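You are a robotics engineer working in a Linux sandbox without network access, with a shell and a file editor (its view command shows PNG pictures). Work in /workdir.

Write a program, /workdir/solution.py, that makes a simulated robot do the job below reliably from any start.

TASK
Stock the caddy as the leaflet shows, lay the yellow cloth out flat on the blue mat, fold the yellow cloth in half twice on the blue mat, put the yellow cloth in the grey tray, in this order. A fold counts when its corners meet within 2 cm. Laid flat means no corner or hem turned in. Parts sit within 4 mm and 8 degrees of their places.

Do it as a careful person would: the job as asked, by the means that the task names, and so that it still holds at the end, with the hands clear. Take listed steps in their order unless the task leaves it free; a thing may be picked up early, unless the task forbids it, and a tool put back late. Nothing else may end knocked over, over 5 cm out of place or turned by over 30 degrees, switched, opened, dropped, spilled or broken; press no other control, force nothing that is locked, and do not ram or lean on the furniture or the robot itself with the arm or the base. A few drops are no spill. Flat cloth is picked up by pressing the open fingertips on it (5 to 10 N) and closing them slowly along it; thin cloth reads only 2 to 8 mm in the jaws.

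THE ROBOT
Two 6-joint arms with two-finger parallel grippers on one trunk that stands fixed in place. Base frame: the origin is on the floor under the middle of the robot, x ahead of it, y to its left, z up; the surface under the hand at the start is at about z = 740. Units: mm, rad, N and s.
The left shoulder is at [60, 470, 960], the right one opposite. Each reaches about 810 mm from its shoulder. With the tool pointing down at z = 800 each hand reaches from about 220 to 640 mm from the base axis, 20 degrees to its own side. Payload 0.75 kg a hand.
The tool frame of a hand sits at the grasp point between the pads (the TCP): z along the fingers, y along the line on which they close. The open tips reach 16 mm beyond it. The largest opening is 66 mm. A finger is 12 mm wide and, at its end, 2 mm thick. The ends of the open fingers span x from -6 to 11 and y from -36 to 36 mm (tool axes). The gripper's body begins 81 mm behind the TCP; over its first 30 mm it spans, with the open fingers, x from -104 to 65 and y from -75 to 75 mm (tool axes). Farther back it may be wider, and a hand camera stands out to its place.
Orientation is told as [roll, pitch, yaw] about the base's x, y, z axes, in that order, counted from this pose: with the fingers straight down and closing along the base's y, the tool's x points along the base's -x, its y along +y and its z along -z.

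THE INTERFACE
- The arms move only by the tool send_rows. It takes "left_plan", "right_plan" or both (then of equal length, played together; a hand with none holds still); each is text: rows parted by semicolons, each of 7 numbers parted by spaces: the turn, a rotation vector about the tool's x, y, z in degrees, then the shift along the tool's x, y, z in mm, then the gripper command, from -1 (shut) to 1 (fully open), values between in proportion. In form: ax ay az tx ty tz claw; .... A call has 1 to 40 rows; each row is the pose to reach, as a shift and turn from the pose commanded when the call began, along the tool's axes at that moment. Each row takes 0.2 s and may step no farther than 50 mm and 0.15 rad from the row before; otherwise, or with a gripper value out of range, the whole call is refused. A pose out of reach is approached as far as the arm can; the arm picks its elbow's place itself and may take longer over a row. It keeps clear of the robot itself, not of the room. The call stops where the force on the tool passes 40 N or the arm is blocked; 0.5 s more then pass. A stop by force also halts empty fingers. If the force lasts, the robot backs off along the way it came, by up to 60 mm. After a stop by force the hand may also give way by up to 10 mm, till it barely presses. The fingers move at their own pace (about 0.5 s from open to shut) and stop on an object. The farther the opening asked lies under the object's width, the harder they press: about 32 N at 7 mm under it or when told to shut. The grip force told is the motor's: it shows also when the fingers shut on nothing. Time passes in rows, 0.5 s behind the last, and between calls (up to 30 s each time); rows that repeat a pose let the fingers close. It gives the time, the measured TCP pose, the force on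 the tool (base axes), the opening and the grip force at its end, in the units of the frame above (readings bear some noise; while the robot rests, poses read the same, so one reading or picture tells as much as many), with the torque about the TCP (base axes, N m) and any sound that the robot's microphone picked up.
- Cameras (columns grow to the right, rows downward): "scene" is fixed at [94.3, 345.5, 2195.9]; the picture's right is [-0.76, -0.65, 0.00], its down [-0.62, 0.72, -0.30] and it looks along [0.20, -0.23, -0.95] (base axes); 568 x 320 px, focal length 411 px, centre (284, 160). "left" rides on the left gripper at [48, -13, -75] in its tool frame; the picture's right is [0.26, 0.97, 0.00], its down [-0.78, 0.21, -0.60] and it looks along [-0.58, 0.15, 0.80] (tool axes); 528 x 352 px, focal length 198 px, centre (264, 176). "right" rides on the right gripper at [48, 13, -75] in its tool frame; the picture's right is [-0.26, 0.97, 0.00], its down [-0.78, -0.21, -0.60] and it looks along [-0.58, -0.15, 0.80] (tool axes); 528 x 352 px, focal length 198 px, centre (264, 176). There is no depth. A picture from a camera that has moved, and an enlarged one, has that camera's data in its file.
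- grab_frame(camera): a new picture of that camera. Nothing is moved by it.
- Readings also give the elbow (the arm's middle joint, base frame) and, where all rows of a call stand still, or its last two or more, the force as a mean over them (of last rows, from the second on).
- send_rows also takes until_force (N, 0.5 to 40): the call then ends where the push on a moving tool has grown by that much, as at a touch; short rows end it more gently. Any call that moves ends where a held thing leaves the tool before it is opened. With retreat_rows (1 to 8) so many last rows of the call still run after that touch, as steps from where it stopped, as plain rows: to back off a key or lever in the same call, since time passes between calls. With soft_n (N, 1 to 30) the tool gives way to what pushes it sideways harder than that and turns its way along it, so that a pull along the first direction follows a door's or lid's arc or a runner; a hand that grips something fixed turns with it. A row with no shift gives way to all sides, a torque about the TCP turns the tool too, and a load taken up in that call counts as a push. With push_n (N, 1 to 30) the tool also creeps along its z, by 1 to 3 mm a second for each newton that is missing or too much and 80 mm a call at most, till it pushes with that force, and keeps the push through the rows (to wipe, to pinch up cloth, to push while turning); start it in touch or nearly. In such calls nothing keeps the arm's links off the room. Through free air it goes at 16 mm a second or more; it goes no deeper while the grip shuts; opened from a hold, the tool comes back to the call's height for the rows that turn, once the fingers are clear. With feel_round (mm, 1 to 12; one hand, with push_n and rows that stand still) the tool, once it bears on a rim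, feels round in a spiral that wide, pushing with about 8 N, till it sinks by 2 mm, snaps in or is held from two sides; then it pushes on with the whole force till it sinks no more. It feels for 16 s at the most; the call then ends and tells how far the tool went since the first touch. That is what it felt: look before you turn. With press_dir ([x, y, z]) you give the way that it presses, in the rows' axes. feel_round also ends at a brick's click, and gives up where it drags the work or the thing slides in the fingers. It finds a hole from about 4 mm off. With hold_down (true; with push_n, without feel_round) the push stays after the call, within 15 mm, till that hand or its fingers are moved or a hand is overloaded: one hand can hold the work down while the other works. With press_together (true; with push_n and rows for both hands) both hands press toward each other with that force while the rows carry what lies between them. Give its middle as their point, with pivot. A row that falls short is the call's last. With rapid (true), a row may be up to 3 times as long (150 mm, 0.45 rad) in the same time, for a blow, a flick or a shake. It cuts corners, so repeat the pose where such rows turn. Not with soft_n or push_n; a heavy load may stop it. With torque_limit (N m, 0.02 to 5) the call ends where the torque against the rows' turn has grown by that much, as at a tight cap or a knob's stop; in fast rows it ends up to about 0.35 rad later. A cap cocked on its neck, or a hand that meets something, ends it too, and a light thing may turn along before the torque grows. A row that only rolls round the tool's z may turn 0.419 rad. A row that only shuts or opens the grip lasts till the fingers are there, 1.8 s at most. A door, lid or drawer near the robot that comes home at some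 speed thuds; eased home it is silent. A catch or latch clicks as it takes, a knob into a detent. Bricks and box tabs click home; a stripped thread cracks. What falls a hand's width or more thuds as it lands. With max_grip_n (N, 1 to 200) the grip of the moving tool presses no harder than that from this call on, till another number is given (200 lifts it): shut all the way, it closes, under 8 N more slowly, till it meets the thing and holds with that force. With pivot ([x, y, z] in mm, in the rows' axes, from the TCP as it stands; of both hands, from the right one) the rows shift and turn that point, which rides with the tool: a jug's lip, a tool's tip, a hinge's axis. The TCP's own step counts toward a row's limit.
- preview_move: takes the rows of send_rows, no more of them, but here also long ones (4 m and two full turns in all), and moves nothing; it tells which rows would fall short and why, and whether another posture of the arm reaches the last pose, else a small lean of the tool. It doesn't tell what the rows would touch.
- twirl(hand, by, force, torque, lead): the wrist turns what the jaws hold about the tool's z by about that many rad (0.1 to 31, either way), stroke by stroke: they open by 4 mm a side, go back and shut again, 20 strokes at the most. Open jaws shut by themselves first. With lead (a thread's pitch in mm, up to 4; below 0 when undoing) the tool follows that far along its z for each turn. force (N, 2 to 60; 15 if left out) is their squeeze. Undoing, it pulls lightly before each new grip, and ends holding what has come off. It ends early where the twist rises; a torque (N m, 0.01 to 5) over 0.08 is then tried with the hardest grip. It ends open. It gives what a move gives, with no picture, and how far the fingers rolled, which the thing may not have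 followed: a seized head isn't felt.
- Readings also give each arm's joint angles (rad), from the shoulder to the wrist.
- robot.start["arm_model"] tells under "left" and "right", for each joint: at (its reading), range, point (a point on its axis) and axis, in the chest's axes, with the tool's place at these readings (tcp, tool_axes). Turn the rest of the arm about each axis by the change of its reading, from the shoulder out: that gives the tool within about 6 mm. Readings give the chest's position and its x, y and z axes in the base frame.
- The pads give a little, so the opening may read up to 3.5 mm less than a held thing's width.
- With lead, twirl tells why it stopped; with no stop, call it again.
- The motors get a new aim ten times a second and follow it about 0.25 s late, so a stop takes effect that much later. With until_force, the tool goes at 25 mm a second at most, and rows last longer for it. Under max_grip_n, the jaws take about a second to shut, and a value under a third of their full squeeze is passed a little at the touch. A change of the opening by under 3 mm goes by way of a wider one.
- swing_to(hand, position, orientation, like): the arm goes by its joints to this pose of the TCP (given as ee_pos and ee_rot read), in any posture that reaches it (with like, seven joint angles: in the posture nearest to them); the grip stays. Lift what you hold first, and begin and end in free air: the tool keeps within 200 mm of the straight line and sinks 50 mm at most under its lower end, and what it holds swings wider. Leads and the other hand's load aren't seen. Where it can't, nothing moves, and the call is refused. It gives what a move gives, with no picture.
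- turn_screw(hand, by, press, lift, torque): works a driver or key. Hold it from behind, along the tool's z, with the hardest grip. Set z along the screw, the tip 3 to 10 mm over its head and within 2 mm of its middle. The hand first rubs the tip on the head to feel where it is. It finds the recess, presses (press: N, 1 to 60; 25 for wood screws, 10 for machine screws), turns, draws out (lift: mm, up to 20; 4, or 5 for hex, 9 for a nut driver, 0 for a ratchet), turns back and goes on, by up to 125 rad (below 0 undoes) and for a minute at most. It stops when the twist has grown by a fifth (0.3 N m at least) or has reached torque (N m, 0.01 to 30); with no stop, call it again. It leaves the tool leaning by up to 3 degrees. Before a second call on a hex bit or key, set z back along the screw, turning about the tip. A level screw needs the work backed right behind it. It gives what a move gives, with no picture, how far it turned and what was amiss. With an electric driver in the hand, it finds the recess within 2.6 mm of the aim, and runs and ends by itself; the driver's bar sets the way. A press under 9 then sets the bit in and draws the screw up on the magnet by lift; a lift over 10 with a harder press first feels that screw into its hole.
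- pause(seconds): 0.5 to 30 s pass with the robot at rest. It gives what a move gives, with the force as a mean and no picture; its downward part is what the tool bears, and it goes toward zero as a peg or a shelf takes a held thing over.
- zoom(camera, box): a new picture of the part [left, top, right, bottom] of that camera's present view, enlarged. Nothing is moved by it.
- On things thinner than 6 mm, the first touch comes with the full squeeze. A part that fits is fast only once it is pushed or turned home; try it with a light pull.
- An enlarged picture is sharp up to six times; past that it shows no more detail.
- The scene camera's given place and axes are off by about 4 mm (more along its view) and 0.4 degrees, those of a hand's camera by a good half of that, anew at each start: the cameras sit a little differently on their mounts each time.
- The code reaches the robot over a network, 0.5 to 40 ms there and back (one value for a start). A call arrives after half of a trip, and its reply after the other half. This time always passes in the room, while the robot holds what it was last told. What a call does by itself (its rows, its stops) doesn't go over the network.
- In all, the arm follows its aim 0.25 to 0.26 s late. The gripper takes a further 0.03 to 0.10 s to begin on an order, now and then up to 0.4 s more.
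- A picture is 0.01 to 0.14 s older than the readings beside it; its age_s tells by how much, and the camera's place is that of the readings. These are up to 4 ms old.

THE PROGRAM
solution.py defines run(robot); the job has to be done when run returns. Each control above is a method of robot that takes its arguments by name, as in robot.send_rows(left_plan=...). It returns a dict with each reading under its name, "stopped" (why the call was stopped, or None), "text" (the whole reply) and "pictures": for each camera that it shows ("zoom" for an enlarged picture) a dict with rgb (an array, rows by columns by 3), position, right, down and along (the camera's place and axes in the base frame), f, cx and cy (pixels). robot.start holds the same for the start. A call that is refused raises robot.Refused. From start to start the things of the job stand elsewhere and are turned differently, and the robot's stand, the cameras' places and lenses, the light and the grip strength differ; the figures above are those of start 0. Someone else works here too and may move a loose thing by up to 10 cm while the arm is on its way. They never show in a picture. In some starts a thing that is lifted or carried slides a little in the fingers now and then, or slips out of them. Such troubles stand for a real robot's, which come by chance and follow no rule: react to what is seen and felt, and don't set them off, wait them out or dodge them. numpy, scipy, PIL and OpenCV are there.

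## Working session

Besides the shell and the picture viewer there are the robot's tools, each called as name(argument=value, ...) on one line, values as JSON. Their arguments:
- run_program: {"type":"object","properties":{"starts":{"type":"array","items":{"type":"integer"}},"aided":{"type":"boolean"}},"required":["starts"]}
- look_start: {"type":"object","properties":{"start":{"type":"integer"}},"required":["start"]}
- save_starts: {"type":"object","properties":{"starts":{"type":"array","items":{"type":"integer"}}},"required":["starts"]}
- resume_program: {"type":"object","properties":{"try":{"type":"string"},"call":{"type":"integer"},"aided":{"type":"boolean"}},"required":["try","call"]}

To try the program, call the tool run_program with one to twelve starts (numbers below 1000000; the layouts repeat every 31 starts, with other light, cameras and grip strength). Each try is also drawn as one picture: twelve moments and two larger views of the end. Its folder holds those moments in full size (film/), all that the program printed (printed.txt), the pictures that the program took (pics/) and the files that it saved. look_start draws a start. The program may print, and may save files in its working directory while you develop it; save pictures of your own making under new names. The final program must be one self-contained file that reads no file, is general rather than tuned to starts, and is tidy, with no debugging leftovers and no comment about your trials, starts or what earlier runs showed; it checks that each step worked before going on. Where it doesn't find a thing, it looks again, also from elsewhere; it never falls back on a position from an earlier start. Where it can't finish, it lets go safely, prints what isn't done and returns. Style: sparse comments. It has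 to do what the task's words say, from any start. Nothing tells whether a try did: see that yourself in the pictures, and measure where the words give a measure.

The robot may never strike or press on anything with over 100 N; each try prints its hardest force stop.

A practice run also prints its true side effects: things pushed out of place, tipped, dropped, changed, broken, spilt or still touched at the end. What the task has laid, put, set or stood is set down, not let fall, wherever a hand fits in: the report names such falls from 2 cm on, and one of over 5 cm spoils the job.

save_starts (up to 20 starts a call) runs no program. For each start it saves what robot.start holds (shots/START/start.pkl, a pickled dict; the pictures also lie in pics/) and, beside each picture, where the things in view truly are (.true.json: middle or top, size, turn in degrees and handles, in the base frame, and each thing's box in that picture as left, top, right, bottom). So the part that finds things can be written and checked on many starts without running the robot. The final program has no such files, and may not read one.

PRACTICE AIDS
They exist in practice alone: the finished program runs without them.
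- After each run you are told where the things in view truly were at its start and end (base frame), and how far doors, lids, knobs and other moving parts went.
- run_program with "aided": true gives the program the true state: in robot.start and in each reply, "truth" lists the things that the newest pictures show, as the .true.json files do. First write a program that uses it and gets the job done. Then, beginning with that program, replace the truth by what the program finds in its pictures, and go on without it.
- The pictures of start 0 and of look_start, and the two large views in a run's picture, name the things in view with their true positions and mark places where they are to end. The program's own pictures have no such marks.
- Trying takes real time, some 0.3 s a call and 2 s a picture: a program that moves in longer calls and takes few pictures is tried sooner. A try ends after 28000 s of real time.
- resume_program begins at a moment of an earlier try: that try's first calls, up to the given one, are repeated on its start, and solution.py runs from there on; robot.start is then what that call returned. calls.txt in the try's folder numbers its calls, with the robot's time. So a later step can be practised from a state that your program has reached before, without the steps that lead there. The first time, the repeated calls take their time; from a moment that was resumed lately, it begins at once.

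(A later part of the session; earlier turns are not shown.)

```bash
cd /workdir && cat src/cloth.py
```

```text
# ---------------------------------------------------------------- the cloth

SIDE = 280.
WING = 15
PRESS = 13.
SLIGHT_TURNS = [(angle, 60 * abs(angle)) for angle in np.arange(-.3, .31, .1)]
DIAGONALS = np.array([[1., 1.], [-1., 1.], [-1., -1.], [1., -1.]])


def turned(points, angle):
    return np.asarray(points, float) @ rot(0, 0, angle)[:2, :2].T


def polygon(corners):
    return np.linspace(corners, np.roll(corners, 1, 0), 6, endpoint=False).reshape(-1, 2)


def plan_view(view, middle, half):
    """The bench points of a millimetre grid and their colour classes, 0 where they are hidden."""
    steps, world = np.arange(-half, half), view.world
    xy = np.stack(np.meshgrid(steps, steps), -1) + np.round(middle)
    classes = view.read(view.classes, view.project(np.dstack([xy, np.full(xy.shape[:2], MAT_TOP + 3)])))
    for thing in [world.caddy] + world.parts:
        shade = shadow(view.pose()[:3, 3], apply(thing.pose, thing.hull(3)))
        cv2.fillConvexPoly(classes, cv2.convexHull(np.int32(shade - xy[0, 0])), 0)
    return xy, classes


def shadow(eye, X):
    return eye[:2] + (X - eye)[:, :2] * (eye[2] - TABLE) / np.maximum(eye[2] - X[:, 2:], 5)


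class Shape:
    """The cloth's outline on the bench, anticlockwise, a point each millimetre."""

    def __init__(self, views, middle, half):
        classes = 0
        for view in views:
            xy, shown = plan_view(view, middle, half)
            classes = np.where((classes == 0) | (shown & GROUND > 0), shown, classes)
        self.rgb = views[0].read(views[0].rgb, views[0].project(np.dstack([xy, 0 * shown + MAT_TOP + 3])))  # DEV
        mask = np.uint8((classes == YELLOW) & (xy[..., 0] > PLINTH[0] - 40))
        mask = cv2.morphologyEx(mask, cv2.MORPH_CLOSE, np.ones((3, 3), np.uint8))
        contours = cv2.findContours(mask, cv2.RETR_EXTERNAL, cv2.CHAIN_APPROX_NONE)[0]
        contour = max(contours, key=cv2.contourArea, default=None)
        self.origin, self.area = xy[0, 0], 0 if contour is None else cv2.contourArea(contour)
        self.found = self.area > 5000
        if not self.found:
            return
        self.mask = cv2.fillPoly(0 * mask, [contour], 1)
        u, v = contour[::-1, 0].T
        unseen = cv2.dilate(np.pad(np.uint8(classes == 0)[1:-1, 1:-1], 1, constant_values=1), np.ones((7, 7), np.uint8))
        self.hidden = xy[v, u][unseen[v, u] > 0]
        points = np.mean([np.roll(np.c_[u, v], k, 0) for k in range(-2, 3)], 0) + self.origin
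        run = np.r_[0, np.cumsum(norm(np.diff(points, axis=0)))]
        self.points = np.array([np.interp(np.arange(run[-1]), run, c) for c in points.T]).T
        middle, _, angle = cv2.minAreaRect(np.float32(self.points))
        self.middle, self.angle = np.array(middle), wrap(np.radians(angle), np.pi / 2)
        self.ends = (self.points @ turned(DIAGONALS, self.angle).T).argmax(0)
        self.quad = self.points[self.ends]
        self.sides = norm(np.roll(self.quad, -1, 0) - self.quad)

    def point(self, i):
        return self.points[np.asarray(i) % len(self.points)]

    def tip(self, outward, guess, within):
        """The outline's farthest point that way, if it is in plain view and near the guess."""
        if self.found:
            xy = self.points[(self.points @ outward - 1e3 * (norm(self.points - guess) > within + 10)).argmax()]
            if norm(xy - guess) < within and (norm(self.hidden - xy) > 7).all():
                return xy

    def covers(self, xy):
        u, v = np.moveaxis(np.clip(np.int32(xy - self.origin), 0, len(self.mask) - 1), -1, 0)
        return self.mask[v, u] > 0

    def inward(self, i):
        return perp(unit(self.point(i + 22) - self.point(i - 22)))

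    def angles(self, span):
        """The inner angle at each point in degrees, between the points that far before and after it."""
        after, before = (np.roll(self.points, k, 0) - self.points for k in (-span, span))
        return np.degrees(heading(before.T) - heading(after.T)) % 360

    def vertices(self):
        angles = (self.angles(12) + self.angles(25) + self.angles(45)) / 3
        least = np.min([np.roll(angles, k) for k in range(-15, 16)], 0)
        return np.flatnonzero((angles == least) & (angles < 150))

    def corner_grip(self, i, extra=0.):
        """A narrow pinch takes the top layer alone. Squeezed on the bias, cloth shears instead of rising."""
        angle, inward = self.angles(35)[i], self.inward(i)
        xy = self.point(i) + (np.interp(angle, [45, 80, 105, 130], [17, 17, 17, 15]) + extra) * inward
        opening = min(OPEN, np.interp(angle, [125, 145], [30, 56]) + 2 * extra)
        if 70 < angle < 135:
            return Grip(self, xy, [turned(inward, a) for a in (-.8, .8)], opening)
        return Grip(self, xy, [inward], opening, 1.2)

    def edge_grip(self, i, inward, deep, thickness, slack=.3, erect=1., spare=9.):
        """One finger stands on the bench before the edge; the other, raised by the cloth, gathers it from `deep` within."""
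        return Grip(self, self.point(i) + (deep - spare) / 2 * inward, [perp(inward)], deep + spare, slack, thickness * inward, erect)

    def hem_grips(self, i, j, extra=0.):
        inward = perp(unit(self.point(j - WING) - self.point(i + WING)))
        return [self.edge_grip(k, inward, 29 + extra, 1.6) for k in (i + WING + int(extra), j - WING - int(extra))]

    def flaw(self):
        """About how many millimetres of a corner or hem are turned in or rucked up."""
        blunt = self.angles(14)[self.ends].max()
        return max(SIDE - 6 - self.sides.min(), 2 * (SIDE - 2 - self.area ** .5), (blunt - 98) / 2)

    def hem_likeness(self, i, j):
        """How much the outline from i on to j looks like one whole hem between two corners."""
        chord = self.point(j) - self.point(i)
        between = self.point(np.arange(i, j if j > i else j + len(self.points))) - self.point(i)
        bulge = (between @ -perp(unit(chord))).max()
        short = SIDE - 8 - norm(chord)
        angles = self.angles(25)[[i, j]]
        corners = .3 + .7 * np.exp(-((angles - 90) / np.where(angles > 90, 22, 45)) ** 2)
        return np.exp(-(short / (45 if short > 0 else 18)) ** 2 - (bulge / 30) ** 2) * corners.prod()


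class Grip:
    """Where and how wide the fingertips take the cloth; they close across one of `ways`, give or take `slack`."""

    def __init__(self, shape, xy, ways, opening, slack=.45, step=np.zeros(2), erect=1.):
        self.shape, self.xy, self.ways, self.opening = shape, xy, ways, opening
        self.slack, self.step, self.erect = slack, step, erect


def attitude(T, turn=0.):
    """The tool's yaw and its lean as a level rotation vector, after a further turn about the upright."""
    lean = unit(np.cross(-UP, T[:3, 2])) * np.arccos(np.clip(-T[2, 2], -1, 1))
    return np.array([heading(rot(-lean) @ T[:3, 1]) - np.pi / 2 + turn, *turned(lean[:2], turn)])


def posed(fingertips, angles):
    return drawn_back(pose(fingertips, rot(*angles[1:], 0) @ rot(0, 0, angles[0]) @ DOWN), TIP)


def above(plan, height):
    return {arm: [shifted(T, height * UP)] for arm, (_, T) in plan.items()}


class Handler(Worker):
    """Pinches, carries and lays cloth."""

    def __init__(self, body, world):
        super().__init__(body, world)
        self.arms = [body.left, body.right]

    def travel_both(self, poses, **options):
        for arm in poses:
            arm.trim *= .5
        ways = {arm: self.way_to(arm, T) for arm, T in poses.items()}
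        return self.body.follow(ways, **{'speed': 230., **options})

    def out_of_sight(self, arm, area):
        """A pose in which the arm hides little of these bench points from the scene camera."""
        eye = np.array(self.body.robot.start['pictures']['scene']['position'])

        def cost(T):
            hidden = cKDTree(shadow(eye, np.vstack(arm.shape(T, OPEN)))).query(area)[0] < 45
            return hidden.sum() + norm(T[:3, 3] - arm.goal[:3, 3]) / 200

        places = [arm.shoulder[:2] + distance * toward(np.sign(arm.shoulder[1]) * turn)
                  for turn in np.arange(0, 1.3, .3) for distance in (270, 400, 520)]
        return min((arm.pointing(at(xy, HIGH - 40)) for xy in places if -760 < xy[1] < 850), key=cost)

    def see(self, middle=None, half=290):
        """The cloth's shape, from the scene camera and, where that does not show it, from the hands."""
        world, middle = self.world, self.world.mat.xy if middle is None else middle
        area = middle + np.mgrid[-1:1:11j, -1:1:11j].reshape(2, -1).T * (half - 90)
        self.travel_both({arm: self.out_of_sight(arm, area) for arm in self.arms})
        for wider in (0, 110, 330):
            views = [world.zoom('scene', at(middle, TABLE) + ring(12) * (half + wider))]
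            shape = Shape(views, middle, half + wider)
            if shape.found and norm(shape.points - middle).max() < half + wider - 6:
                break
        for arm in self.arms[::-1]:
            if not shape.found or len(shape.hidden) > 3:
                out = (shape.hidden.mean(0) if shape.found else middle) - arm.shoulder[:2]
                p = at(arm.shoulder[:2] + unit(out) * np.clip(norm(out) - 20, 260, 490), HIGH + 20)
                back = arm.goal
                self.travel(arm, arm.pointing(p, lean=-.2), opening=OPEN)
                views.append(world.look(arm.side))
                shape = Shape(views, middle, half + wider)
                self.travel(arm, back)
        show(self, shape)  # DEV
        if not shape.found:
            raise Failed('the yellow cloth was not found')
        return shape

    @staticmethod
    def apart(poses, gap):
        a, b = (np.vstack(arm.shape(T, gap, 1)) for arm, T in poses.items())
        return cKDTree(a).query(b, distance_upper_bound=60)[0].min()

    def touching(self, grip, yaw, lean):
        z = self.world.ground(grip.xy) + max(10 * np.sin(lean), -6 * np.sin(lean)) + norm(grip.step) / 2
        tilt = rot(at(-perp(grip.step) / grip.opening, 0))
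        return drawn_back(pose(at(grip.xy, z), tilt) @ leaning((0, 0, 0), yaw, lean), TIP)

    def pinch_options(self, arm, grip):
        """Poses with both fingertips on the bench that close across the grip, cheapest first."""
        options, bearing = [], arm.bearing(grip.xy)
        offs, leans = np.arange(-grip.slack, grip.slack + .01, .15), np.arange(-.8, .81, .1)
        for way, side, off, lean in itertools.product(grip.ways, (0, np.pi), offs, leans):
            spin = wrap(heading(way) + side + off - bearing)
            T = self.touching(grip, bearing + spin, lean)
            if arm.reaches(T) and arm.joints(T)[4] > .4 and self.room(arm, T, grip.opening) > 5:
                options.append((T, 4 * abs(off) + 14 * off ** 2 + abs(spin) + (spin / 2) ** 6
                                + grip.erect * (3 * abs(lean) + 10 * lean ** 2)))
        return sorted(options, key=lambda o: o[1])

    def plan_pinch(self, grips):
        """The cheapest way to take the grips, as {arm: (grip, pose)}, with the hands clear of each other."""
        if len(grips) == 1:
            choices = [(cost, {arm: (grips[0], T)}) for arm in self.arms for T, cost in self.pinch_options(arm, grips[0])[:1]]
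            return min(choices, key=lambda c: c[0], default=(0, None))[1]
        best, plan = np.inf, None
        for pair in (grips, grips[::-1]):
            chord = unit(pair[0].xy - pair[1].xy)
            options = [self.pinch_options(arm, grip) for arm, grip in zip(self.arms, pair)] if chord[1] > -.3 else [[]]
            if not all(options):
                continue
            left, right = ([cKDTree(np.vstack(arm.shape(T, grip.opening, 1))) for T, _ in own]
                           for arm, grip, own in zip(self.arms, pair, options))
            costs = np.add.outer(*([cost for _, cost in own] for own in options))
            for i, j in zip(*np.unravel_index(costs.argsort(None)[:6000], costs.shape)):
                if costs[i, j] < best and not left[i].count_neighbors(right[j], 26):
                    best, plan = costs[i, j], {arm: (grip, own[k][0]) for arm, grip, own, k in zip(self.arms, pair, options, (i, j))}
        if plan: note('plan', best, [(a.side, g.xy.round().tolist(), int(np.degrees(wrap(heading(T[:, 1]) - heading(perp(g.ways[0])), np.pi))), int(np.degrees(np.arccos(-T[2, 2] * .99999))), int(g.opening)) for a, (g, T) in plan.items()])  # DEV
        return plan

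    def unmoved(self, arm, grip, tolerance):
        """Whether the hand's camera shows the cloth where the scene camera did."""
        xy, classes = plan_view(self.world.look(arm.side), grip.xy, 70)
        wrong = np.uint8(np.where(grip.shape.covers(xy), classes & GROUND > 0, classes == YELLOW))
        note('unmoved', cv2.distanceTransform(wrong, cv2.DIST_L2, 3).max())
        return cv2.distanceTransform(np.pad(wrong, 1), cv2.DIST_L2, 3).max() < tolerance

    def nip(self, plan):
        """Press the open fingertips on the cloth and close them slowly."""
        body, opening = self.body, max(grip.opening for grip, _ in plan.values())
        body.follow(above(plan, 28), speed=80, opening=opening)
        body.correct(*plan)
        body.follow(above(plan, 2), speed=60)
        body.press(dict.fromkeys(plan, 0 * UP), [(PRESS / 2, opening), (PRESS, opening)])
        for arm in plan:
            arm.goal = shifted(arm.goal, (arm.tool[2, 3] - arm.goal[2, 3]) * UP)
        if not body.jaws(plan, 0, min(9, int(opening / 4.2)), sink=2.):
            note('STOPPED', body.reply['stopped'])
            body.jaws(plan, 0, 3, sink=1.)
        note('nipped', [arm.gap for arm in plan], [(tips(arm.tool) - tips(plan[arm][1])).round().tolist() for arm in plan], [round(float(a.tool[2, 1]), 3) for a in plan])

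    def pinch(self, plan, tolerance):
        """Take the cloth at the planned grips and lift it a little. True if every hand caught it."""
        self.travel_both({arm: way[0] for arm, way in above(plan, 55).items()}, opening=OPEN)
        if not all(self.unmoved(arm, grip, tolerance) for arm, (grip, _) in plan.items()):
            return False
        self.nip(plan)
        down = {arm: [shifted(arm.goal, 4 * UP)] for arm in plan}
        if self.holding(plan):
            self.body.follow({arm: [shifted(arm.goal, 20 * UP)] for arm in plan}, speed=80)
            if self.holding(plan):
                return True
        note('MISSED', [arm.gap for arm in plan])
        self.body.follow(down, speed=80)
        self.release(plan)
        return False

    @staticmethod
    def holding(arms):
        return all(arm.grips and arm.gap < 20 for arm in arms)

    def release(self, arms):
        self.body.jaws(arms, 56, 2, sink=-4.)
        self.body.follow({arm: [arm.within_reach(shifted(arm.goal, 45 * UP))] for arm in arms}, speed=90)

    def steer(self, paths, wanted, level=None):
        """Poses along the fingertips' paths, as near to the wanted attitudes as reach and room allow."""
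        def strain(arm, off):
            T = posed(paths[arm][k], wanted[arm][k] + off)
            q, others = arm.joints(T), {**poses, arm: T}
            excess = [(norm(drawn_back(T, WRIST)[:3, 3] - arm.shoulder) - REACH + 8) / 2, 20 * (.42 - q[4]),
                      20 * (q[4] - 1.9), 20 * (abs(q[3]) - 1.85), 20 * (abs(q[5]) - 2.8), (22 - self.room(arm, T, 20)) / 3,
                      (MAT_TOP + 16 - np.vstack(arm.shape(T, 20, 0)[2:])[:, 2].min()) / 3,
                      (30 - self.apart(others, 20)) / 4 if len(paths) > 1 else 0]
            if level is not None:
                slope = T[2, 1] * np.sign(T[:2, 1] @ level)
                excess += [20 * (PAR['slope'] - slope), 5 * (slope - PAR['slope'] - .05)]
            return np.square(np.maximum(excess, 0)).sum() + 4 * norm(off) ** 2 + 8 * norm(off - before[arm]) ** 2

        offs, ways = {}, {arm: [] for arm in paths}
        for arm in paths:
            offs[arm] = wrap(attitude(arm.goal) - wanted[arm][0])
        for k in range(len(next(iter(paths.values())))):
            before = dict(offs)
            poses = {arm: posed(paths[arm][k], wanted[arm][k] + offs[arm]) for arm in paths}
            for step, arm in itertools.product((.24, .16, .1, .06, .03), paths):
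                offs[arm] = min(offs[arm] + step * np.r_[np.zeros((1, 3)), np.eye(3), -np.eye(3)],
                                key=lambda off: strain(arm, off))
                poses[arm] = posed(paths[arm][k], wanted[arm][k] + offs[arm])
            for arm in paths:
                ways[arm].append(arm.within_reach(poses[arm]))
        note('steer room', [int(min(self.room(a, T, 20) for T in w)) for a, w in ways.items()], 'apart', min(self.apart(dict(zip(ways, Ts)), 20) for Ts in zip(*ways.values())) if len(ways) > 1 else '', 'short', [int(max(norm(tips(T) - p) for T, p in zip(w, paths[a]))) for a, w in ways.items()], 'end', [np.degrees(a).astype(int).tolist() for a in offs.values()])
        return ways

    def lead(self, paths, turn=0., upright=True, wanted=None, level=None, **options):
        """Lead the fingertips through these points, turning by `turn` in all. False if the cloth got away."""
        wanted = wanted or {arm: [attitude(arm.goal, turn * (k + 1) / len(path)) * [1, not upright, not upright]
                                  for k in range(len(path))] for arm, path in paths.items()}
        done = self.body.follow(self.steer(paths, wanted, level), **options)
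        if not done: note('STOPPED', self.body.reply['stopped'], self.body.reply['text'][:150])  # DEV
        return done and self.holding(paths)

    def hoist(self, goals, turn, upright=True):
        """Raise the cloth, and turn it as it goes, till the fingertips are at their goals."""
        now = {arm: tips(arm.goal) for arm in goals}
        begin, end = np.mean(list(now.values()), 0), np.mean(list(goals.values()), 0)
        shares = np.arange(1, 8) / 7
        return self.lead({arm: [begin + (end - begin) * [t ** 2, t ** 2, min(1, 1.25 * t)]
                                + rot(0, 0, turn * t ** 1.5) @ (p - begin) for t in shares]
                          for arm, p in now.items()}, turn, upright, speed=200, rest=1)

    def stretch(self, most):
        """Part the hands until the cloth between them is taut, and ease it again; how far apart they then are."""
        left, right = (tips(arm.goal) for arm in self.arms)
        middle, along, span, lags = (left + right) / 2, unit(left - right), norm(left - right), []

        def part():
            self.lead({arm: [middle + s * along * span / 2] for arm, s in zip(self.arms, (1, -1))}, speed=60)
            return norm(np.subtract(*(tips(arm.tool) for arm in self.arms)))

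        while span < most and self.holding(self.arms):
            span = min(span + 14, most)
            lags.append(span - part())
            if lags[-1] > min(*lags, 2) + 9:
                span -= lags[-1] + 6
                part()
                break
        note('stretch', span, np.array(lags))
        return span

    def shake(self, arms):
        if np.random.rand() > PAR['shake']: return note('shake', 0)  # DEV
        self.body.play({arm: [(shifted(arm.aim, [-back, 0, 0]), 0) for back in (80, 0, 90, 0, 70, 10, 35, 10, 0, 0, 0)]
                        for arm in arms}, rapid=True)
        note('shake', 1, self.body.reply['stopped'])

    def lay(self, ends, way, length, run):
        """Trail the hanging cloth along `way`, touching down over `run`, till the fingertips are just above their ends."""
        track = [(47 - run - length, length + 14), (47 - length, length - 28),
                 *((lead - share * length, share * length) for lead, share in ((21, .7), (23, .45), (24, .25))), (0, 24)]
        paths = {arm: [at(end + s * way, MAT_TOP + z) for s, z in track] for arm, end in ends.items()}
        return (self.lead({arm: [(tips(arm.goal) + path[0]) / 2 + 10 * UP, path[0] + 15 * UP] for arm, path in paths.items()}, speed=160)
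                and self.lead(paths, speed=130))

    def put_down(self, arms):
        """Bring whatever the hands still hold down to the mat, and let go."""
        high = [arm for arm in arms if tips(arm.goal)[2] > MAT_TOP + 36]
        holders = [arm for arm in high if arm.grips]
        if high: note('PUT DOWN', [(a.side, a.gap) for a in high])  # DEV
        for arm in high:
            if not arm.grips:
                self.release([arm])
                self.travel(arm, arm.pointing(at(arm.shoulder[:2] + [300, 0], HIGH)))
        if holders:
            middle = np.mean([tips(arm.goal) for arm in holders], 0)
            track = [at(self.world.mat.xy + [-60, -30], middle[2]), at(self.world.mat.xy + [70, -50], MAT_TOP + 25)]
            self.lead({arm: [p + tips(arm.goal) - middle for p in np.linspace(*track, 4)] for arm in holders})
        shut = [arm for arm in arms if arm.opening == 0]
        if shut:
            self.release(shut)


class Spreader(Handler):
    def __init__(self, body, world):
        super().__init__(body, world)
        self.centre, self.angle = self.site(polygon(DIAGONALS * SIDE / 2), SLIGHT_TURNS,
                                            [[(130, 130 * s), (-130, 130 * s)] for s in (1, -1)])
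        self.held = []

    def site(self, rim, angles, wrists, strict=1.):
        """The middle and turn for cloth with this rim: on the mat, clear of caddy and tray, these wrists in reach."""
        world, steps, choices = self.world, np.arange(-150, 151, 6), []
        middles = np.stack(np.meshgrid(steps, steps), -1).reshape(-1, 1, 2) + world.mat.xy
        for angle, cost in angles:
            xy = middles + turned(rim, angle)
            cost = (cost + 3 * strict * np.maximum(world.mat.beyond(xy).max(1) + 18, 0)
                    + np.maximum(90 - world.caddy.beyond(xy).min(1), 0) ** 2 / 60
                    + np.maximum(35 - world.tray.beyond(xy).min(1), 0) ** 2 / 20 + norm(middles[:, 0] - [400, -30]) / 30)
            for arm, places in zip(self.arms, wrists):
                xy = middles + turned(places, angle)
                cost += (np.maximum(norm(xy - arm.shoulder[:2]) - 550, 0) ** 2 / 400
                         + np.maximum(PLINTH[0] + 70 - xy[..., 0], 0) ** 2 / 60
                         + np.maximum(70 - world.caddy.beyond(xy), 0) ** 2 / 100).sum(1)
            choices.append((cost.min(), middles[cost.argmin(), 0], angle))
        note('site', *min(choices, key=lambda c: c[0]))
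        return min(choices, key=lambda c: c[0])[1:]

    def trail(self, plan):
        """Lift the cloth by one point, shake it and lay it out on the mat behind that point."""
        (arm,), length = plan, 1.33 * SIDE
        way = unit([.45, -1]) if arm is self.body.right else unit([1, .25])
        end = self.centre + way * (205 if arm is self.body.right else 185)
        turn = np.clip(wrap(heading(-way) - heading(sum(plan[arm][0].ways))), -1.5, 1.5)
        self.held = [end]
        if self.hoist({arm: at(self.centre + [20, -20], MAT_TOP + length + 30)}, turn):
            self.shake(plan)
            self.lay({arm: end}, way, length, 55)

    def spread(self, plan, most, inward=None):
        """Lift the cloth by two points, draw it taut, shake it and lay it on the mat.

        Held by a hem, it must trail on its inward side, or that hem ends turned in."""
        chord, mat = np.subtract(*(grip.xy for grip, _ in plan.values())), self.world.mat
        if inward is None:
            end, angle = self.site(polygon([(0, 200), (-230, 0), (0, -200)]), SLIGHT_TURNS, [[(0, 185)], [(0, -185)]], .1)
            way = toward(angle)
        else:
            angle = self.angle
            way = toward(angle) * np.sign(perp(chord) @ inward)
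            end = self.centre + way * (SIDE / 2 - 28)
        along = perp(toward(angle))
        if self.hoist(dict.fromkeys(plan, at([self.centre[0] + 15, end[1]], MAT_TOP + SIDE + 60)), wrap(heading(along) - heading(chord))):
            span = self.stretch(most)
            length = np.interp(span, [150, 250, 370], [SIDE + 25, SIDE - 14, .75 * SIDE]) if most else SIDE - 28
            first = mat.xy[0] - 205 if way[0] > 0 else min(mat.xy[0] + 160, 600)
            ends = {arm: end + s * along * span / 2 for arm, s in zip(self.arms, (1, -1))}
            self.held = list(ends.values())
            if self.holding(plan):
                self.shake(plan)
                self.lay(ends, way, length, np.clip(abs(end[0] - first) - length + 47, 45, 130))

    def moves(self, shape, weights):
        """What is worth lifting, the most promising first: a hem, a long chord or a single tip, and its outline points."""
        rated, share, vertices = [], shape.area / SIDE ** 2, shape.vertices()
        fresh = {i: .7 if any(norm(shape.point(i) - p) < 60 for p in self.held) else 1 for i in vertices}
        for i, j in itertools.permutations(vertices, 2):
            span = norm(shape.point(i) - shape.point(j))
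            if share > .36:
                rated.append((shape.hem_likeness(i, j) * fresh[i] * fresh[j], 'hem', [i, j]))
            if i < j and span > 240 and share < .72:
                rated.append((.1 * span / 400, 'chord', [i, j]))
        for i in vertices:
            merit = 300 + norm(shape.point(i) - shape.middle) - shape.angles(25)[i]
            rated.append((merit * fresh[i] / (8e3 if share < .72 else 8e4), 'tip', [i]))
        rated.sort(key=lambda move: -move[0] * weights[move[1]])
        note('moves', [(round(float(r[0]), 2), r[1], int(norm(shape.point(r[2][0]) - shape.point(r[2][-1])))) for r in rated[:3]], list(weights.values()))
        return [move[1:] for move in rated]

    def next_move(self, shape, weights, misses):
        extra, wide, moves = min(5 * misses, 12), shape.area > .72 * SIDE ** 2, self.moves(shape, weights)
        for kind, points in moves[misses // 2:] + moves:
            if kind == 'hem' and wide:
                plan = self.plan_pinch(shape.hem_grips(*points, extra))
            else:
                plan = self.plan_pinch([shape.corner_grip(i, extra + 3 * (kind == 'tip')) for i in points])
            if plan:
                inward = perp(np.subtract(*shape.point(points[::-1]))) if kind == 'hem' else None
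                return kind, plan, (0 if wide else 1.35 * SIDE, inward)
        raise Failed('the hands cannot get at the cloth')

    def flatten(self, shape):
        best, misses, near_flat = 0, 0, 0
        for _ in range(PAR['rounds']):
            note('flaw', shape.flaw(), shape.sides.round(), shape.angles(14)[shape.ends].round(), 'over', self.world.mat.beyond(shape.quad).max(), (shape.middle - self.centre).round())
            if shape.flaw() < min(6 + 1.5 * near_flat, 14) and self.world.mat.beyond(shape.quad).max() < 4 and abs(shape.angle) < .4:
                return shape
            if not .65 * best < shape.area < min(1.1 * best, .75 * SIDE ** 2):
                best, weights = shape.area, dict(hem=1., chord=1., tip=1.)
            kind, plan, how = self.next_move(shape, weights, misses)
            if not self.pinch(plan, 60 if misses else 22):
                misses += 1
            else:
                note('DO', kind)
                misses, near_flat = 0, near_flat + (shape.flaw() < 25)
                weights[kind] *= .3
                if kind == 'tip':
                    best = 0
                    self.trail(plan)
                else:
                    self.spread(plan, *how)
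                self.put_down(plan)
            shape = self.see()
        raise Failed('the cloth could not be laid flat')
```

```bash
cd /workdir && cat src/fold.py src/logger.py src/exp19.py src/exp18.py
```

```text
# ---------------------------------------------------------------- folding

HALF = 141.


class Folder(Spreader):

    def lower_corners(self, guesses, away, sides, within):
        """Where the corners of the half that lies on the mat are, as all three cameras show them."""
        middle = np.mean(list(guesses.values()), 0) + HALF / 2 * away
        views = [self.world.zoom('scene', at(middle, TABLE) + ring(12) * 220)] + [self.world.look(h) for h in HANDS]
        shape = Shape(views, middle, 220)
        show(self, shape, True)  # DEV
        seen = {arm: shape.tip(side - 1.3 * away, guesses[arm], within) for arm, side in sides.items()}
        note('corners', *seen.values(), 'guess', np.array(list(guesses.values())).round())
        misses = [seen[arm] - guesses[arm] for arm in sides if seen[arm] is not None] or [0]
        return {arm: guesses[arm] + misses[0] if seen[arm] is None else seen[arm] for arm in sides}

    def double(self, wings, taken, middle, angle, run, aside=0., cant=0.):
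        """Let the cloth hang, trail its lower half toward `angle` and lay the held half back on it.

        The jaws hold `taken` of its length and leave these wings of it beside them. It touches down over `run`."""
        body, away, single = self.body, toward(angle), not cant
        chord = np.subtract(*(tips(arm.goal)[:2] for arm in wings))
        span, sides = norm(chord), dict(zip(wings, (perp(away), -perp(away))))
        length, radius = SIDE - 28, HALF - taken - 5
        corners = {arm: middle - HALF / 2 * away + side * (span + sum(wings.values())) / 2 for arm, side in sides.items()}

        def through(*track, aside=0., cant=0., **options):
            a, b = (corners[arm] - wings[arm] * side for arm, side in sides.items())
            across, width = unit(a - b), np.clip(norm(a - b), span - 3, span + 3)
            between = (a + b) / 2 if single else b + width / 2 * across
            return self.lead({arm: [at(between + (aside + s * width / 2) * across - on * perp(across), MAT_TOP + z - s * cant)
                                    for on, z in track] for arm, s in zip(wings, (1, -1))}, upright=single, **options)

        if not (self.hoist(dict.fromkeys(wings, at(middle + (50 - run - HALF / 2) * away, MAT_TOP + length + 28)),
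                           wrap(heading(perp(away)) - heading(chord)), single)
                and not state(self.world, wings, 'hang')  # DEV
                and through((58 - run, length + 12), (55, length - 28), (110, length - 80), cant=cant, speed=100)
                and through((160, radius + 22), (HALF, radius + 2), speed=100)):
            return
        for track, within in (([(HALF - .47 * radius, .86 * radius)], 90),
                              ([(HALF - .78 * radius, .6 * radius), (taken + (PAR['z'] - 28) * .3, PAR['z'])], 20)):
            state(self.world, wings, 'mid')  # DEV
            body.correct(*wings, share=.6)
            corners = self.lower_corners(corners, away, sides, within)
            if not through(*track, aside=aside, level=-away, speed=80):
                return
        state(self.world, wings, 'end'); keep(end=([a.tool for a in wings], away, list(corners.values()), dict(PAR)))  # DEV

    def first_fold(self, shape, extra):
        """Take the near hem and fold the cloth into a strip that points away from the robot."""
        plan = self.plan_pinch(shape.hem_grips(*shape.ends[1:3], extra))
        if plan and self.pinch(plan, 9 + 2 * extra):
            state(self.world, plan, 'up')  # DEV
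            middle, angle = self.site(polygon(DIAGONALS * [HALF, SIDE + 20] / 2), [(np.pi / 2 + a, c) for a, c in SLIGHT_TURNS],
                                      [[(-40, 130), (50, -120)], [(70, -130), (-50, 140)]])
            self.double(dict.fromkeys(plan, WING + extra), 24 + .8 * extra, middle, angle, 75, aside=-5)
            self.put_down(plan)

    def second_fold(self, shape, extra):
        """Take both layers at the strip's near end and fold it into a square."""
        way = unit([1, -1, -1, 1] @ shape.quad)
        plan = self.plan_pinch([shape.edge_grip(shape.ends[1] + 16, way, 38 + extra, 2.2, .15, 2),
                                shape.edge_grip(shape.ends[2] - 27, way, 38 + extra, 2.2, .15, 3)])
        if plan and self.pinch(plan, 9 + 2 * extra):
            state(self.world, plan, 'up'); note('gaps', [a.gap for a in plan]); self.world.look('right')  # DEV
            middle, angle = self.site(polygon(DIAGONALS * HALF / 2), SLIGHT_TURNS,
                                      [[(-170, 130 * s), (90, 130 * s)] for s in (1, -1)])
            self.double(dict(zip(plan, (17, 27))), 33 + .8 * extra, middle, angle, 155, cant=3)
            self.put_down(plan)

    def into_tray(self, shape, crease):
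        """Take the folded cloth by its last crease and draw it, crease first, over the rim. Where the crease then faces."""
        arm, tray = self.body.right, self.world.tray
        outward, way = (max((toward(angle + k * np.pi / 2) for k in range(4)), key=lambda d: d @ aim)
                        for angle, aim in ((shape.angle, crease), (tray.yaw, tray.xy - self.world.mat.xy)))
        i = (unit(shape.points - shape.middle) @ outward).argmax()
        grip, turn = shape.edge_grip(i, -outward, 32, 2.2, .15, spare=14), wrap(heading(way) - heading(outward))
        options = [T for T, _ in self.pinch_options(arm, grip) if abs(wrap(attitude(T)[0] - arm.bearing(grip.xy))) < 2]
        if not options or not self.pinch({arm: (grip, options[0])}, 16):
            return crease
        state(self.world, [arm], 'up')  # DEV
        reach, yaw = grip.xy - shape.middle, attitude(arm.goal)[0]
        gate = tray.xy - np.clip((tray.xy - shape.middle) @ way, 0, 215) * way
        ahead, left = turned(reach, turn), norm(tray.xy - gate)
        if self.lead({arm: [at(shape.middle + t * (gate - shape.middle) + turned(reach, t * turn), MAT_TOP + 18 + 16 * t ** 3)
                            for t in np.arange(1, 9) / 8]}, turn, speed=90):
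            state(self.world, [arm], 'gate')  # DEV
            self.lead({arm: [at(tray.xy + ahead - share * left * way, MAT_TOP + z)
                             for share, z in ((.85, 50), (.4, 50), (.2, 38), (0, 20))]}, speed=70)
        state(self.world, [arm], 'laid')  # DEV
        crease = turned(outward, attitude(arm.goal)[0] - yaw)
        self.release([arm])
        return crease
import pickle as _pk, time as _tm, traceback as _tb
LOG = []
NOTES = []
def note(*a):
    NOTES.append('[%d] ' % len(LOG) + ' '.join(np.array2string(x, precision=2, suppress_small=True, max_line_width=200).replace('\n', '') if isinstance(x, np.ndarray) else '%.2f' % x if isinstance(x, float) else str(x) for x in a))
def keep(**k):
    if LOG: LOG[-1].setdefault('extra', {}).update(k)
class Logged:
    def __init__(s, r):
        s._r = r; s.start = r.start; s.Refused = r.Refused
    def __getattr__(s, n):
        def f(**k):
            t = _tm.time()
            try:
                a = getattr(s._r, n)(**k)
            except s.Refused as e:
                LOG.append(dict(call=n, args=k, reply={'refused': str(e)}, real=0)); raise
            LOG.append(dict(call=n, args=k, reply={x: y for x, y in a.items() if x != 'pictures'}, real=_tm.time() - t))
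            return a
        return f
def logged(main):
    def run(robot):
        t = _tm.time()
        _pk.dump({k: v for k, v in robot.start.items() if k != 'pictures'}, open('start.pkl', 'wb'))
        try:
            main(Logged(robot))
        except Exception:
            note(_tb.format_exc()); print(_tb.format_exc().split('\n')[-2])
        note('real', _tm.time() - t, 'cpu', _tm.process_time())
        _pk.dump(LOG, open('log.pkl', 'wb')); open('notes.txt', 'w').write('\n'.join(NOTES) + '\n')
    return run
def snap(view, world, tag):
    im = np.clip(view.rgb, 0, 255).astype(np.uint8)
    im[view.classes == 0] = im[view.classes == 0] // 2 + np.uint8([70, 0, 70])
    for (x, y), g in zip(*world.debug): cv2.circle(im, (int(x * 16), int(y * 16)), 20, (0, 255, 0) if g else (255, 0, 0), -1, cv2.LINE_AA, 4)
    SNAPS.append((len(LOG), tag, im))
    if len(SNAPS) > 300: SNAPS.pop(0)
SNAPS = []
SHOWN = []
def show(k, s, outline=False):
    im = np.clip(s.rgb, 0, 255).astype(np.uint8).copy()
    c = [t for t in LOG[-1]['reply'].get('truth', []) if t['name'] == 'yellow cloth']
    if c:
        C = np.array(c[0]['own_corners']); m = [t for t in k.body.robot.start['truth'] if t['name'] == 'blue mat'] or [t for t in LOG[-1]['reply']['truth'] if t['name'] == 'blue mat']
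        C[:, :2] += k.world.mat.xy - m[0]['top'][:2]; s.true = C
        if not outline: note('cloth', C.astype(int), c[0]['lies_open'], c[0]['top_z'], 'area', s.area ** .5, norm(C - np.roll(C, 1, 0)).astype(int))
        for j, p in enumerate(C): cv2.circle(im, tuple(int(v) for v in p[:2] - s.origin), 5, [(255, 0, 0), (0, 255, 0), (255, 0, 255), (0, 255, 255)][j], 1)
    if outline and s.found: cv2.polylines(im, [np.int32(s.points - s.origin)], True, (255, 255, 255))
    im = np.ascontiguousarray(im.transpose(1, 0, 2)[::-1, ::-1, ::-1])
    cv2.putText(im, str(len(LOG)), (40, 60), 0, .7, (255, 255, 255), 2)
    cv2.imwrite('top_%03d.png' % len(LOG), im)
def dump(w, name='world.pkl'):
    _pk.dump((w.x, w.P, [(t.base, t.stocked) for t in w.things], w.gains), open(name, 'wb'))
def resumed(robot, run):
    import json
    d = '/workdir/runs/' + run; now = robot.start
    robot.start = _pk.load(open(d + '/start.pkl', 'rb'))
    robot.start['pictures'] = {c: dict(json.load(open(f'{d}/pics/000_{c}.json')), rgb=cv2.imread(f'{d}/pics/000_{c}.png')) for c in ('scene', 'left', 'right')}
    b = Body(robot); w = World(b)
    w.x[:], w.P, B, w.gains = _pk.load(open(d + '/world.pkl', 'rb'))
    for t, x in zip(w.things, B): t.base, t.stocked = x if isinstance(x, tuple) else (x, False)
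    b.take(robot.pause(seconds=.5))
    for a in b.arms.values(): b.swing(a, a.tool)
    return b, w, 'left_ee_pos' in now
def closeup(w, a, r=55):
    w.zoom(a.side, tips(a.tool) + ring(8) * r)
    c = [t for t in LOG[-1]['reply'].get('truth', []) if t['name'] == 'yellow cloth']
    if c:
        m = [t for t in w.body.robot.start['truth'] if t['name'] == 'blue mat']
        C = np.array(c[0]['own_corners']) + at(w.mat.xy - m[0]['top'][:2], 0) - tips(a.tool)
        note('corner-tip', a.side, C[norm(C).argmin()].round())
def variant(first):
    import glob, os
    return sum(int(os.path.basename(d)[:3]) >= first for d in glob.glob('/workdir/runs/*') if os.path.exists(d + '/notes.txt'))
def corners(w):
    c = [t for t in LOG[-1]['reply'].get('truth', []) if t['name'] == 'yellow cloth']
    m = [t for t in w.body.robot.start['truth'] if t['name'] == 'blue mat']
    return np.array(c[0]['own_corners']) + at(w.mat.xy - m[0]['top'][:2], 0) if c else np.zeros((4, 3))
def state(w,arms,tag): note(tag,'tips',[tips(a.tool).round().astype(int).tolist() for a in arms],'C',corners(w).round().astype(int).tolist())
PAR = {}
def rep(w, s, tag):
    C = corners(w); D = C - np.roll(C, 1, 0)
    note('=====', tag, '3d', norm(D).round(), 'xy', norm(D[:, :2]).round(), 'diag', norm(C[:2] - C[2:]).round(), 'sides', s.sides.round(), 'ang', s.angles(14)[s.ends].round(), 'area', s.area ** .5)
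BASE=dict(slope=0.,z=28,shake=.65,rounds=11)
@logged
def run(robot):
    PAR.update(BASE);np.random.seed(int(abs(robot.start['left_ee_pos'][0]*977+robot.start['right_ee_pos'][1]*131)))
    b=Body(robot);w=World(b);k=Stocker(b,w)
    k.survey()
    for p in w.parts:
        note('=====',p.name,b.reply['time_s']);k.stock(p)
    k.park(b.left);k.calibrate(b.right);k.seek(w.tray);dump(w)
    note('===== flatten',b.reply['time_s'])
    f=Folder(b,w);s=f.flatten(f.see(w.mat.xy+[100,-200],380));rep(w,s,'flat')
    for fn,tag,a in ((f.first_fold,'fold1',250),(f.second_fold,'fold2',185)):
        PAR.update(slope=np.random.choice([0,.25]),z=np.random.choice([26,36]));note('PAR',PAR['slope'],PAR['z'])
        for extra in (0,4):
            fn(s,extra);s=f.see();rep(w,s,tag)
            if s.area<a*a: break
    f.into_tray(s,np.array([1,0]));s=f.see(w.tray.xy+[0,100]);rep(w,s,'tray');note('in',w.tray.beyond(s.points).max(),s.middle-w.tray.xy)
BASE=dict(slope=0.,arc=.95,short=(-5,0),z=28,aside=5,tdeep=32,tmore=10,th=50,v=100,ramp=[(45,8),(110,28),(150,62),(163,105)])
VAR=[dict(),dict(v=200),dict(),dict()]*9
@logged
def run(robot):
    PAR.update(BASE);v=VAR[variant(74)];PAR.update(v);note(v)
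    b,w,alt=resumed(robot,'032_start45');f=Folder(b,w)
    s=f.see()
    if s.area>250**2:
        ok=f.first_fold(s);s=f.see();rep(w,s,'fold1')
        if not ok: return
    f.second_fold(s);s=f.see();rep(w,s,'fold2')
```

```bash
cd /workdir && sed -n 335,400p src/core.py; sed -n 1,225p src/vision.py
```

```text
        last = {arm: (arm.goal, arm.q) for arm in paths}
        for k in range(count):
            moves = [inv(last[arm][0]) @ path[k] for arm, path in paths.items()]
            n = max(max(norm(D[:3, 3]) / (.2 * speed), norm(rotvec(D[:3, :3])) / .12) for D in moves)
            n = max(1, int(np.ceil(n)))
            for arm, path in paths.items():
                begin, before = last[arm]
                for i in range(1, n + 1):
                    q = arm.joints_for(blend(begin, path[k], i / n))
                    arm.way = np.clip(arm.way + (q - before) / .003, -1, 1)
                    rows[arm].append(arm.forward(q + arm.lead(q, arm.way)))
                    before = q
                last[arm] = path[k], before
        for arm, aims in rows.items():
            arm.goal = paths[arm][-1]
            rows[arm] = [(T, arm.opening if opening is None else opening) for T in aims + aims[-1:] * rest]
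        return self.play(rows)

    @staticmethod
    def within_limits(rows, scale):
        fine = {arm: [(arm.aim, arm.opening)] for arm in rows}
        for row in zip(*rows.values()):
            steps = [inv(fine[arm][-1][0]) @ T for arm, (T, _) in zip(rows, row)]
            n = 1 + int(max(max(norm(D[:3, 3]) / 49, norm(rotvec(D[:3, :3])) / .145) for D in steps) / scale)
            for arm, (T, opening) in zip(rows, row):
                begin = fine[arm][-1][0]
                fine[arm] += [(blend(begin, T, i / n), opening) for i in range(1, n + 1)]
        return {arm: steps[1:] for arm, steps in fine.items()}

    def move(self, arm, *poses, **options):
        return self.follow({arm: poses}, **options)

    def correct(self, *arms, share=1.):
        """From now on, make up for what these arms, free in the air, miss their goals by."""
        for arm in arms:
            arm.trim = np.clip(arm.trim + share * (arm.joints_for(arm.goal) - arm.q), -.04, .04)

    def jaws(self, arms, opening, steps=1, sink=0.):
        """Open or shut in even steps; rows that also move the hand keep an even pace."""
        shares = np.arange(1, steps + 1) / steps
        return self.play({arm: [(shifted(arm.aim, -sink * t * UP), arm.opening + t * (opening - arm.opening))
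                                for t in [*shares, 1]] for arm in arms})

    def press(self, slides, stages):
        """At their goals, bear down through these stages of (force, opening), a row each, sliding by so much."""
        rows = {arm: [] for arm in slides}
        for arm, slide in slides.items():
            for (force, opening), t in zip(stages, np.linspace(0, 1, len(stages))):
                q = arm.joints_for(shifted(arm.goal, t * slide))
                rows[arm].append((arm.forward(q + arm.lead(q, arm.way) + arm.bend_for(q, force)), opening))
            arm.goal = shifted(arm.goal, slide)
        return self.play({arm: steps + steps[-1:] for arm, steps in rows.items()})

# ---------------------------------------------------------------- pictures

BENCH, MAT, DARK, PALE, RED, BLUE, YELLOW, BROWN, GREEN, OTHER = (1 << k for k in range(10))
ANY = 1023
GROUND = BENCH | MAT


def colour_classes(rgb):
    logs = np.log(rgb + 8)
    a, b = logs[..., 0] - logs[..., 1], logs[..., 2] - logs[..., 1]
    light = rgb.mean(-1)
    grey = (abs(a - .01) < .19) & (abs(b + .04) < .2)
    rules = [(light < 22, DARK), (a > .78 - .35 * np.minimum(b + .3, 0), RED),
             ((a > np.maximum(.25, -.45 * b)) & (b > -1.1), BROWN),
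             ((a > -.1) & (b < -.42), YELLOW), ((a < -.3) & (b < -.41), GREEN),
             ((a < -.39) & (b > .2), BLUE), ((a < .05) & (b > .16), MAT),
             ((a < -.18), BENCH), (grey & (light < 98), DARK), (grey, PALE)]
    return np.select([r for r, _ in rules], [c for _, c in rules], OTHER).astype(np.uint16)


class View:
    """A picture with its colours balanced and classed; what the robot hides has class 0."""

    def __init__(self, world, camera, picture):
        self.world, self.arm = world, world.body.arms.get(camera)
        self.f, self.centre = picture['f'], np.array([picture['cx'], picture['cy']])
        self.told = camera_pose(picture)
        if self.arm:
            self.q = self.arm.joints(self.told @ inv(self.arm.mount))
        rgb = cv2.GaussianBlur(np.asarray(picture['rgb'], np.float32), (0, 0), .7)
        r, g, b = rgb.transpose(2, 0, 1)
        samples = [((g > 1.3 * r) & (g < 1.95 * r) & (g > 1.04 * b) & (b > 1.06 * r), (78, 120, 98)),
                   ((b > 1.3 * g) & (b < 2 * g) & (g > r) & (g < 1.5 * r) & (b > 50), (69, 82, 128))]
        seen, colour = max(samples, key=lambda s: s[0].sum())
        if seen.sum() > 3000:
            world.gains[camera] = np.float32(colour / np.median(rgb[seen], 0))
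        self.rgb = rgb * world.gains.get(camera, 1)
        self.size = np.array(rgb.shape[1::-1])
        self.colours = colour_classes(self.rgb)
        self.classes = self.colours * ~self.robot_mask()

    def robot_mask(self):
        mask = np.zeros(self.rgb.shape[:2], np.uint8)
        into = inv(self.pose())
        for arm in self.world.body.arms.values():
            pieces = arm.shape(arm.tool, arm.gap)[:4 if arm is self.arm else None]
            for piece in pieces:
                X = apply(into, piece)
                if (X[:, 2] > 8).sum() > 2:
                    cv2.fillConvexPoly(mask, cv2.convexHull(np.int32(self.pixels(X[X[:, 2] > 8]))), 1)
        spread = int(self.f * (.03 if self.arm else .01))
        near = cv2.dilate(mask, np.ones((2 * spread + 1,) * 2, np.uint8))
        dark = cv2.dilate(np.uint8(self.colours & (DARK | PALE | OTHER) > 0) * near, np.ones((5, 5), np.uint8))
        return dark > 0

    def pose(self, x=None):
        x = self.world.x if x is None else x
        if not self.arm:
            return self.told @ nudge(x[SCENE])
        error = x[ARM[self.arm.side]]
        return self.arm.true_pose(self.q, error) @ self.arm.camera_on_tool(error)

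    def pixels(self, X):
        return X[..., :2] / np.maximum(X[..., 2:], 1) * self.f + self.centre - .5

    def project(self, X):
        return self.pixels(apply(inv(self.pose()), X))

    def on_plane(self, uv, z):
        C = self.pose()
        d = (np.asarray(uv, float) + .5 - self.centre) / self.f
        d = d @ C[:3, :2].T + C[:3, 2]
        return C[:3, 3] + d * ((z - C[2, 3]) / np.minimum(d[..., 2:], -1e-3))

    def read(self, image, uv):
        """The image at these pixels, 0 outside it."""
        flat = np.clip(uv, -9, 9000).astype(np.float32).reshape(-1, 2)
        rows = np.resize(flat, (-(-len(flat) // 4096), 4096, 2))
        out = cv2.remap(image, rows, None, cv2.INTER_LINEAR if image.dtype == np.float32 else cv2.INTER_NEAREST)
        return out.reshape(-1, *image.shape[2:])[:len(flat)].reshape(uv.shape[:-1] + image.shape[2:])

    def find_edges(self, uv, normal, reach, inner, outer, lenience):
        """How far along each normal the picture has an edge, at best from an inner to an outer class."""
        s = np.arange(-np.ceil(reach.max()) - 3, np.ceil(reach.max()) + 3.1, .5)
        line = uv[:, None] + s[:, None] * normal[:, None]
        rgb, classes = self.read(self.rgb, line), self.read(self.classes, line)
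        fits = (classes[:, :-10] & inner[:, None] > 0) & (classes[:, 10:] & outer[:, None] > 0)
        step = rgb[:, 6:-4] - rgb[:, 4:-6]
        shade = (outer == DARK)[:, None]
        strength = np.where(shade, np.maximum(-step.sum(-1), 0) / 1.7, norm(step))
        fits &= np.where(shade, rgb[:, 10:].sum(-1) < .88 * rgb[:, :-10].sum(-1), classes[:, :-10] != classes[:, 10:])
        s = s[5:-5]
        rated = strength * np.maximum(fits, lenience) * (abs(s) <= reach[:, None]) * (1 - .3 * abs(s) / reach[:, None])
        best = rated.argmax(1)
        near = np.clip(best[:, None] + np.arange(-3, 4), 0, len(s) - 1)
        weights = np.take_along_axis(strength, near, 1) ** 2 + 1e-9
        return (weights * s[near]).sum(1) / weights.sum(1), rated.max(1) > 3.5


# ---------------------------------------------------------------- things

def ring(count):
    return np.c_[toward(np.arange(count) * 2 * np.pi / count).T, np.zeros(count)]


def outline(half, spacing):
    """Points on a rectangle's sides and their outward normals."""
    points, normals = [], []
    for out in ring(4).round():
        side = np.cross(UP, out)
        length = abs(side[:2]) @ half - 5
        for t in np.linspace(-length, length, int(2 * length / spacing) + 2):
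            points.append(out * at(half, 0) + t * side)
            normals.append(out)
    return np.array(points), np.array(normals)


def edge_set(X, out, inner, outer, along=None):
    along = np.cross(UP, out) if along is None else along
    return [np.broadcast_to(v, np.shape(X)) for v in (X, along, out)] + \
        [np.broadcast_to(v, len(X)) for v in (inner, outer)]


class Thing:
    """A rigid thing whose frame lies in the middle of its foot."""
    yaws = np.zeros(1)
    grid, least, enough, lenience = 6., .55, 50, 0.
    slack = (6, 6, .01, 1e-4, 1e-4, .05)

    def __init__(self, name):
        self.name = name
        self.base = self.slot = self.world = self.holder = None
        self.stocked = False

    def local(self, x=None):
        return self.base @ nudge((self.world.x if x is None else x)[self.slot])

    @property
    def pose(self):
        return self.holder.tool @ self.local() if self.holder else self.local()

    @property
    def xy(self):
        return self.pose[:2, 3]

    @property
    def yaw(self):
        return heading(self.pose[:, 0])

    def bonus(self, view, place):
        return 0.

    def hides(self, eye, X):
        return np.zeros(len(X), bool)


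class Slab(Thing):
    def __init__(self, name, size, colour, around, period):
        super().__init__(name)
        self.half, self.height = np.array(size[:2]) / 2, size[2]
        self.colour, self.around, self.radius = colour, around, norm(self.half)
        self.yaws = np.arange(-period / 2, period / 2, np.pi / 36)

    def probes(self):
        X, out = outline(self.half, self.half[0] / 2.5)
        top = self.height * UP
        return [(np.vstack([top, X - 7 * out + top, X[::3] / 2 + top]), self.colour),
                (X + 9 * out + top, ANY & ~self.colour)]

    def hull(self, margin=0.):
        x, y = self.half + margin
        return block((0, -x, x, -y, y), (self.height, -x, x, -y, y), (4, 4, 2))

    def edges(self, eye):
        X, out = outline(self.half, self.half[0] / 22)
        X[:, 2] = np.where(((eye - X) * out).sum(1) > 0, 0, self.height)
        return [edge_set(X, out, self.colour, self.around)]

    def beyond(self, xy):
        """How far these points lie outside the outline; below 0 within it."""
        return (abs((xy - self.xy) @ self.pose[:2, :2]) - self.half).max(-1)

    def distance(self, X):
        d = np.c_[abs(X[:, :2]) - self.half, X[:, 2] - self.height]
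        return norm(np.maximum(d, 0)) + np.minimum(d.max(1), 0)


class Tray(Slab):
    FLOOR = 4.

    def __init__(self):
        super().__init__('grey tray', (215, 215, 20), PALE, GROUND, np.pi / 2)

    def distance(self, X):
        hollow = np.minimum((self.half - 3 - abs(X[:, :2])).min(1), X[:, 2] - self.FLOOR)
        return np.maximum(super().distance(X), hollow)


class Caddy(Slab):
    FLOOR = 6.
    slack = (6, 6, 1, .008, .008, .06)

    def __init__(self, parts):
        super().__init__('caddy', (190, 124, 34), DARK, GROUND, 2 * np.pi)
        self.parts = parts

    def probes(self):
        (top, colour), (around, _) = super().probes()
        return [(top, ANY & ~GROUND if self.parts[0].stocked else colour), (around, ANY & ~DARK)]

    def bonus(self, view, place):
        light, signs = view.rgb.mean(-1) * (view.classes & (DARK | PALE) > 0), []
        for p in self.parts:
            if p.stocked:
                axis = at(p.hole, 0) + np.outer(np.linspace(45, p.levels[1], 6), UP)
                signs.append(view.read(view.classes, place(axis)) & p.colour > 0)
            else:
                top, hole = (view.read(light, place(at(p.hole, self.height) + ring(6) * (p.bore + d))) for d in (5, -5))
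                signs.append(np.clip(3 * (top - hole) / (top + 1), -1, 1) * (top > 0) * (hole > 0))
        return np.hstack(signs).mean(-1)

    def edges(self, eye):
        return super().edges(eye) + [edge_set(at(p.hole, self.height) + ring(32) * p.bore, -ring(32), DARK | PALE, DARK)
                                     for p in self.parts if not p.stocked]
```

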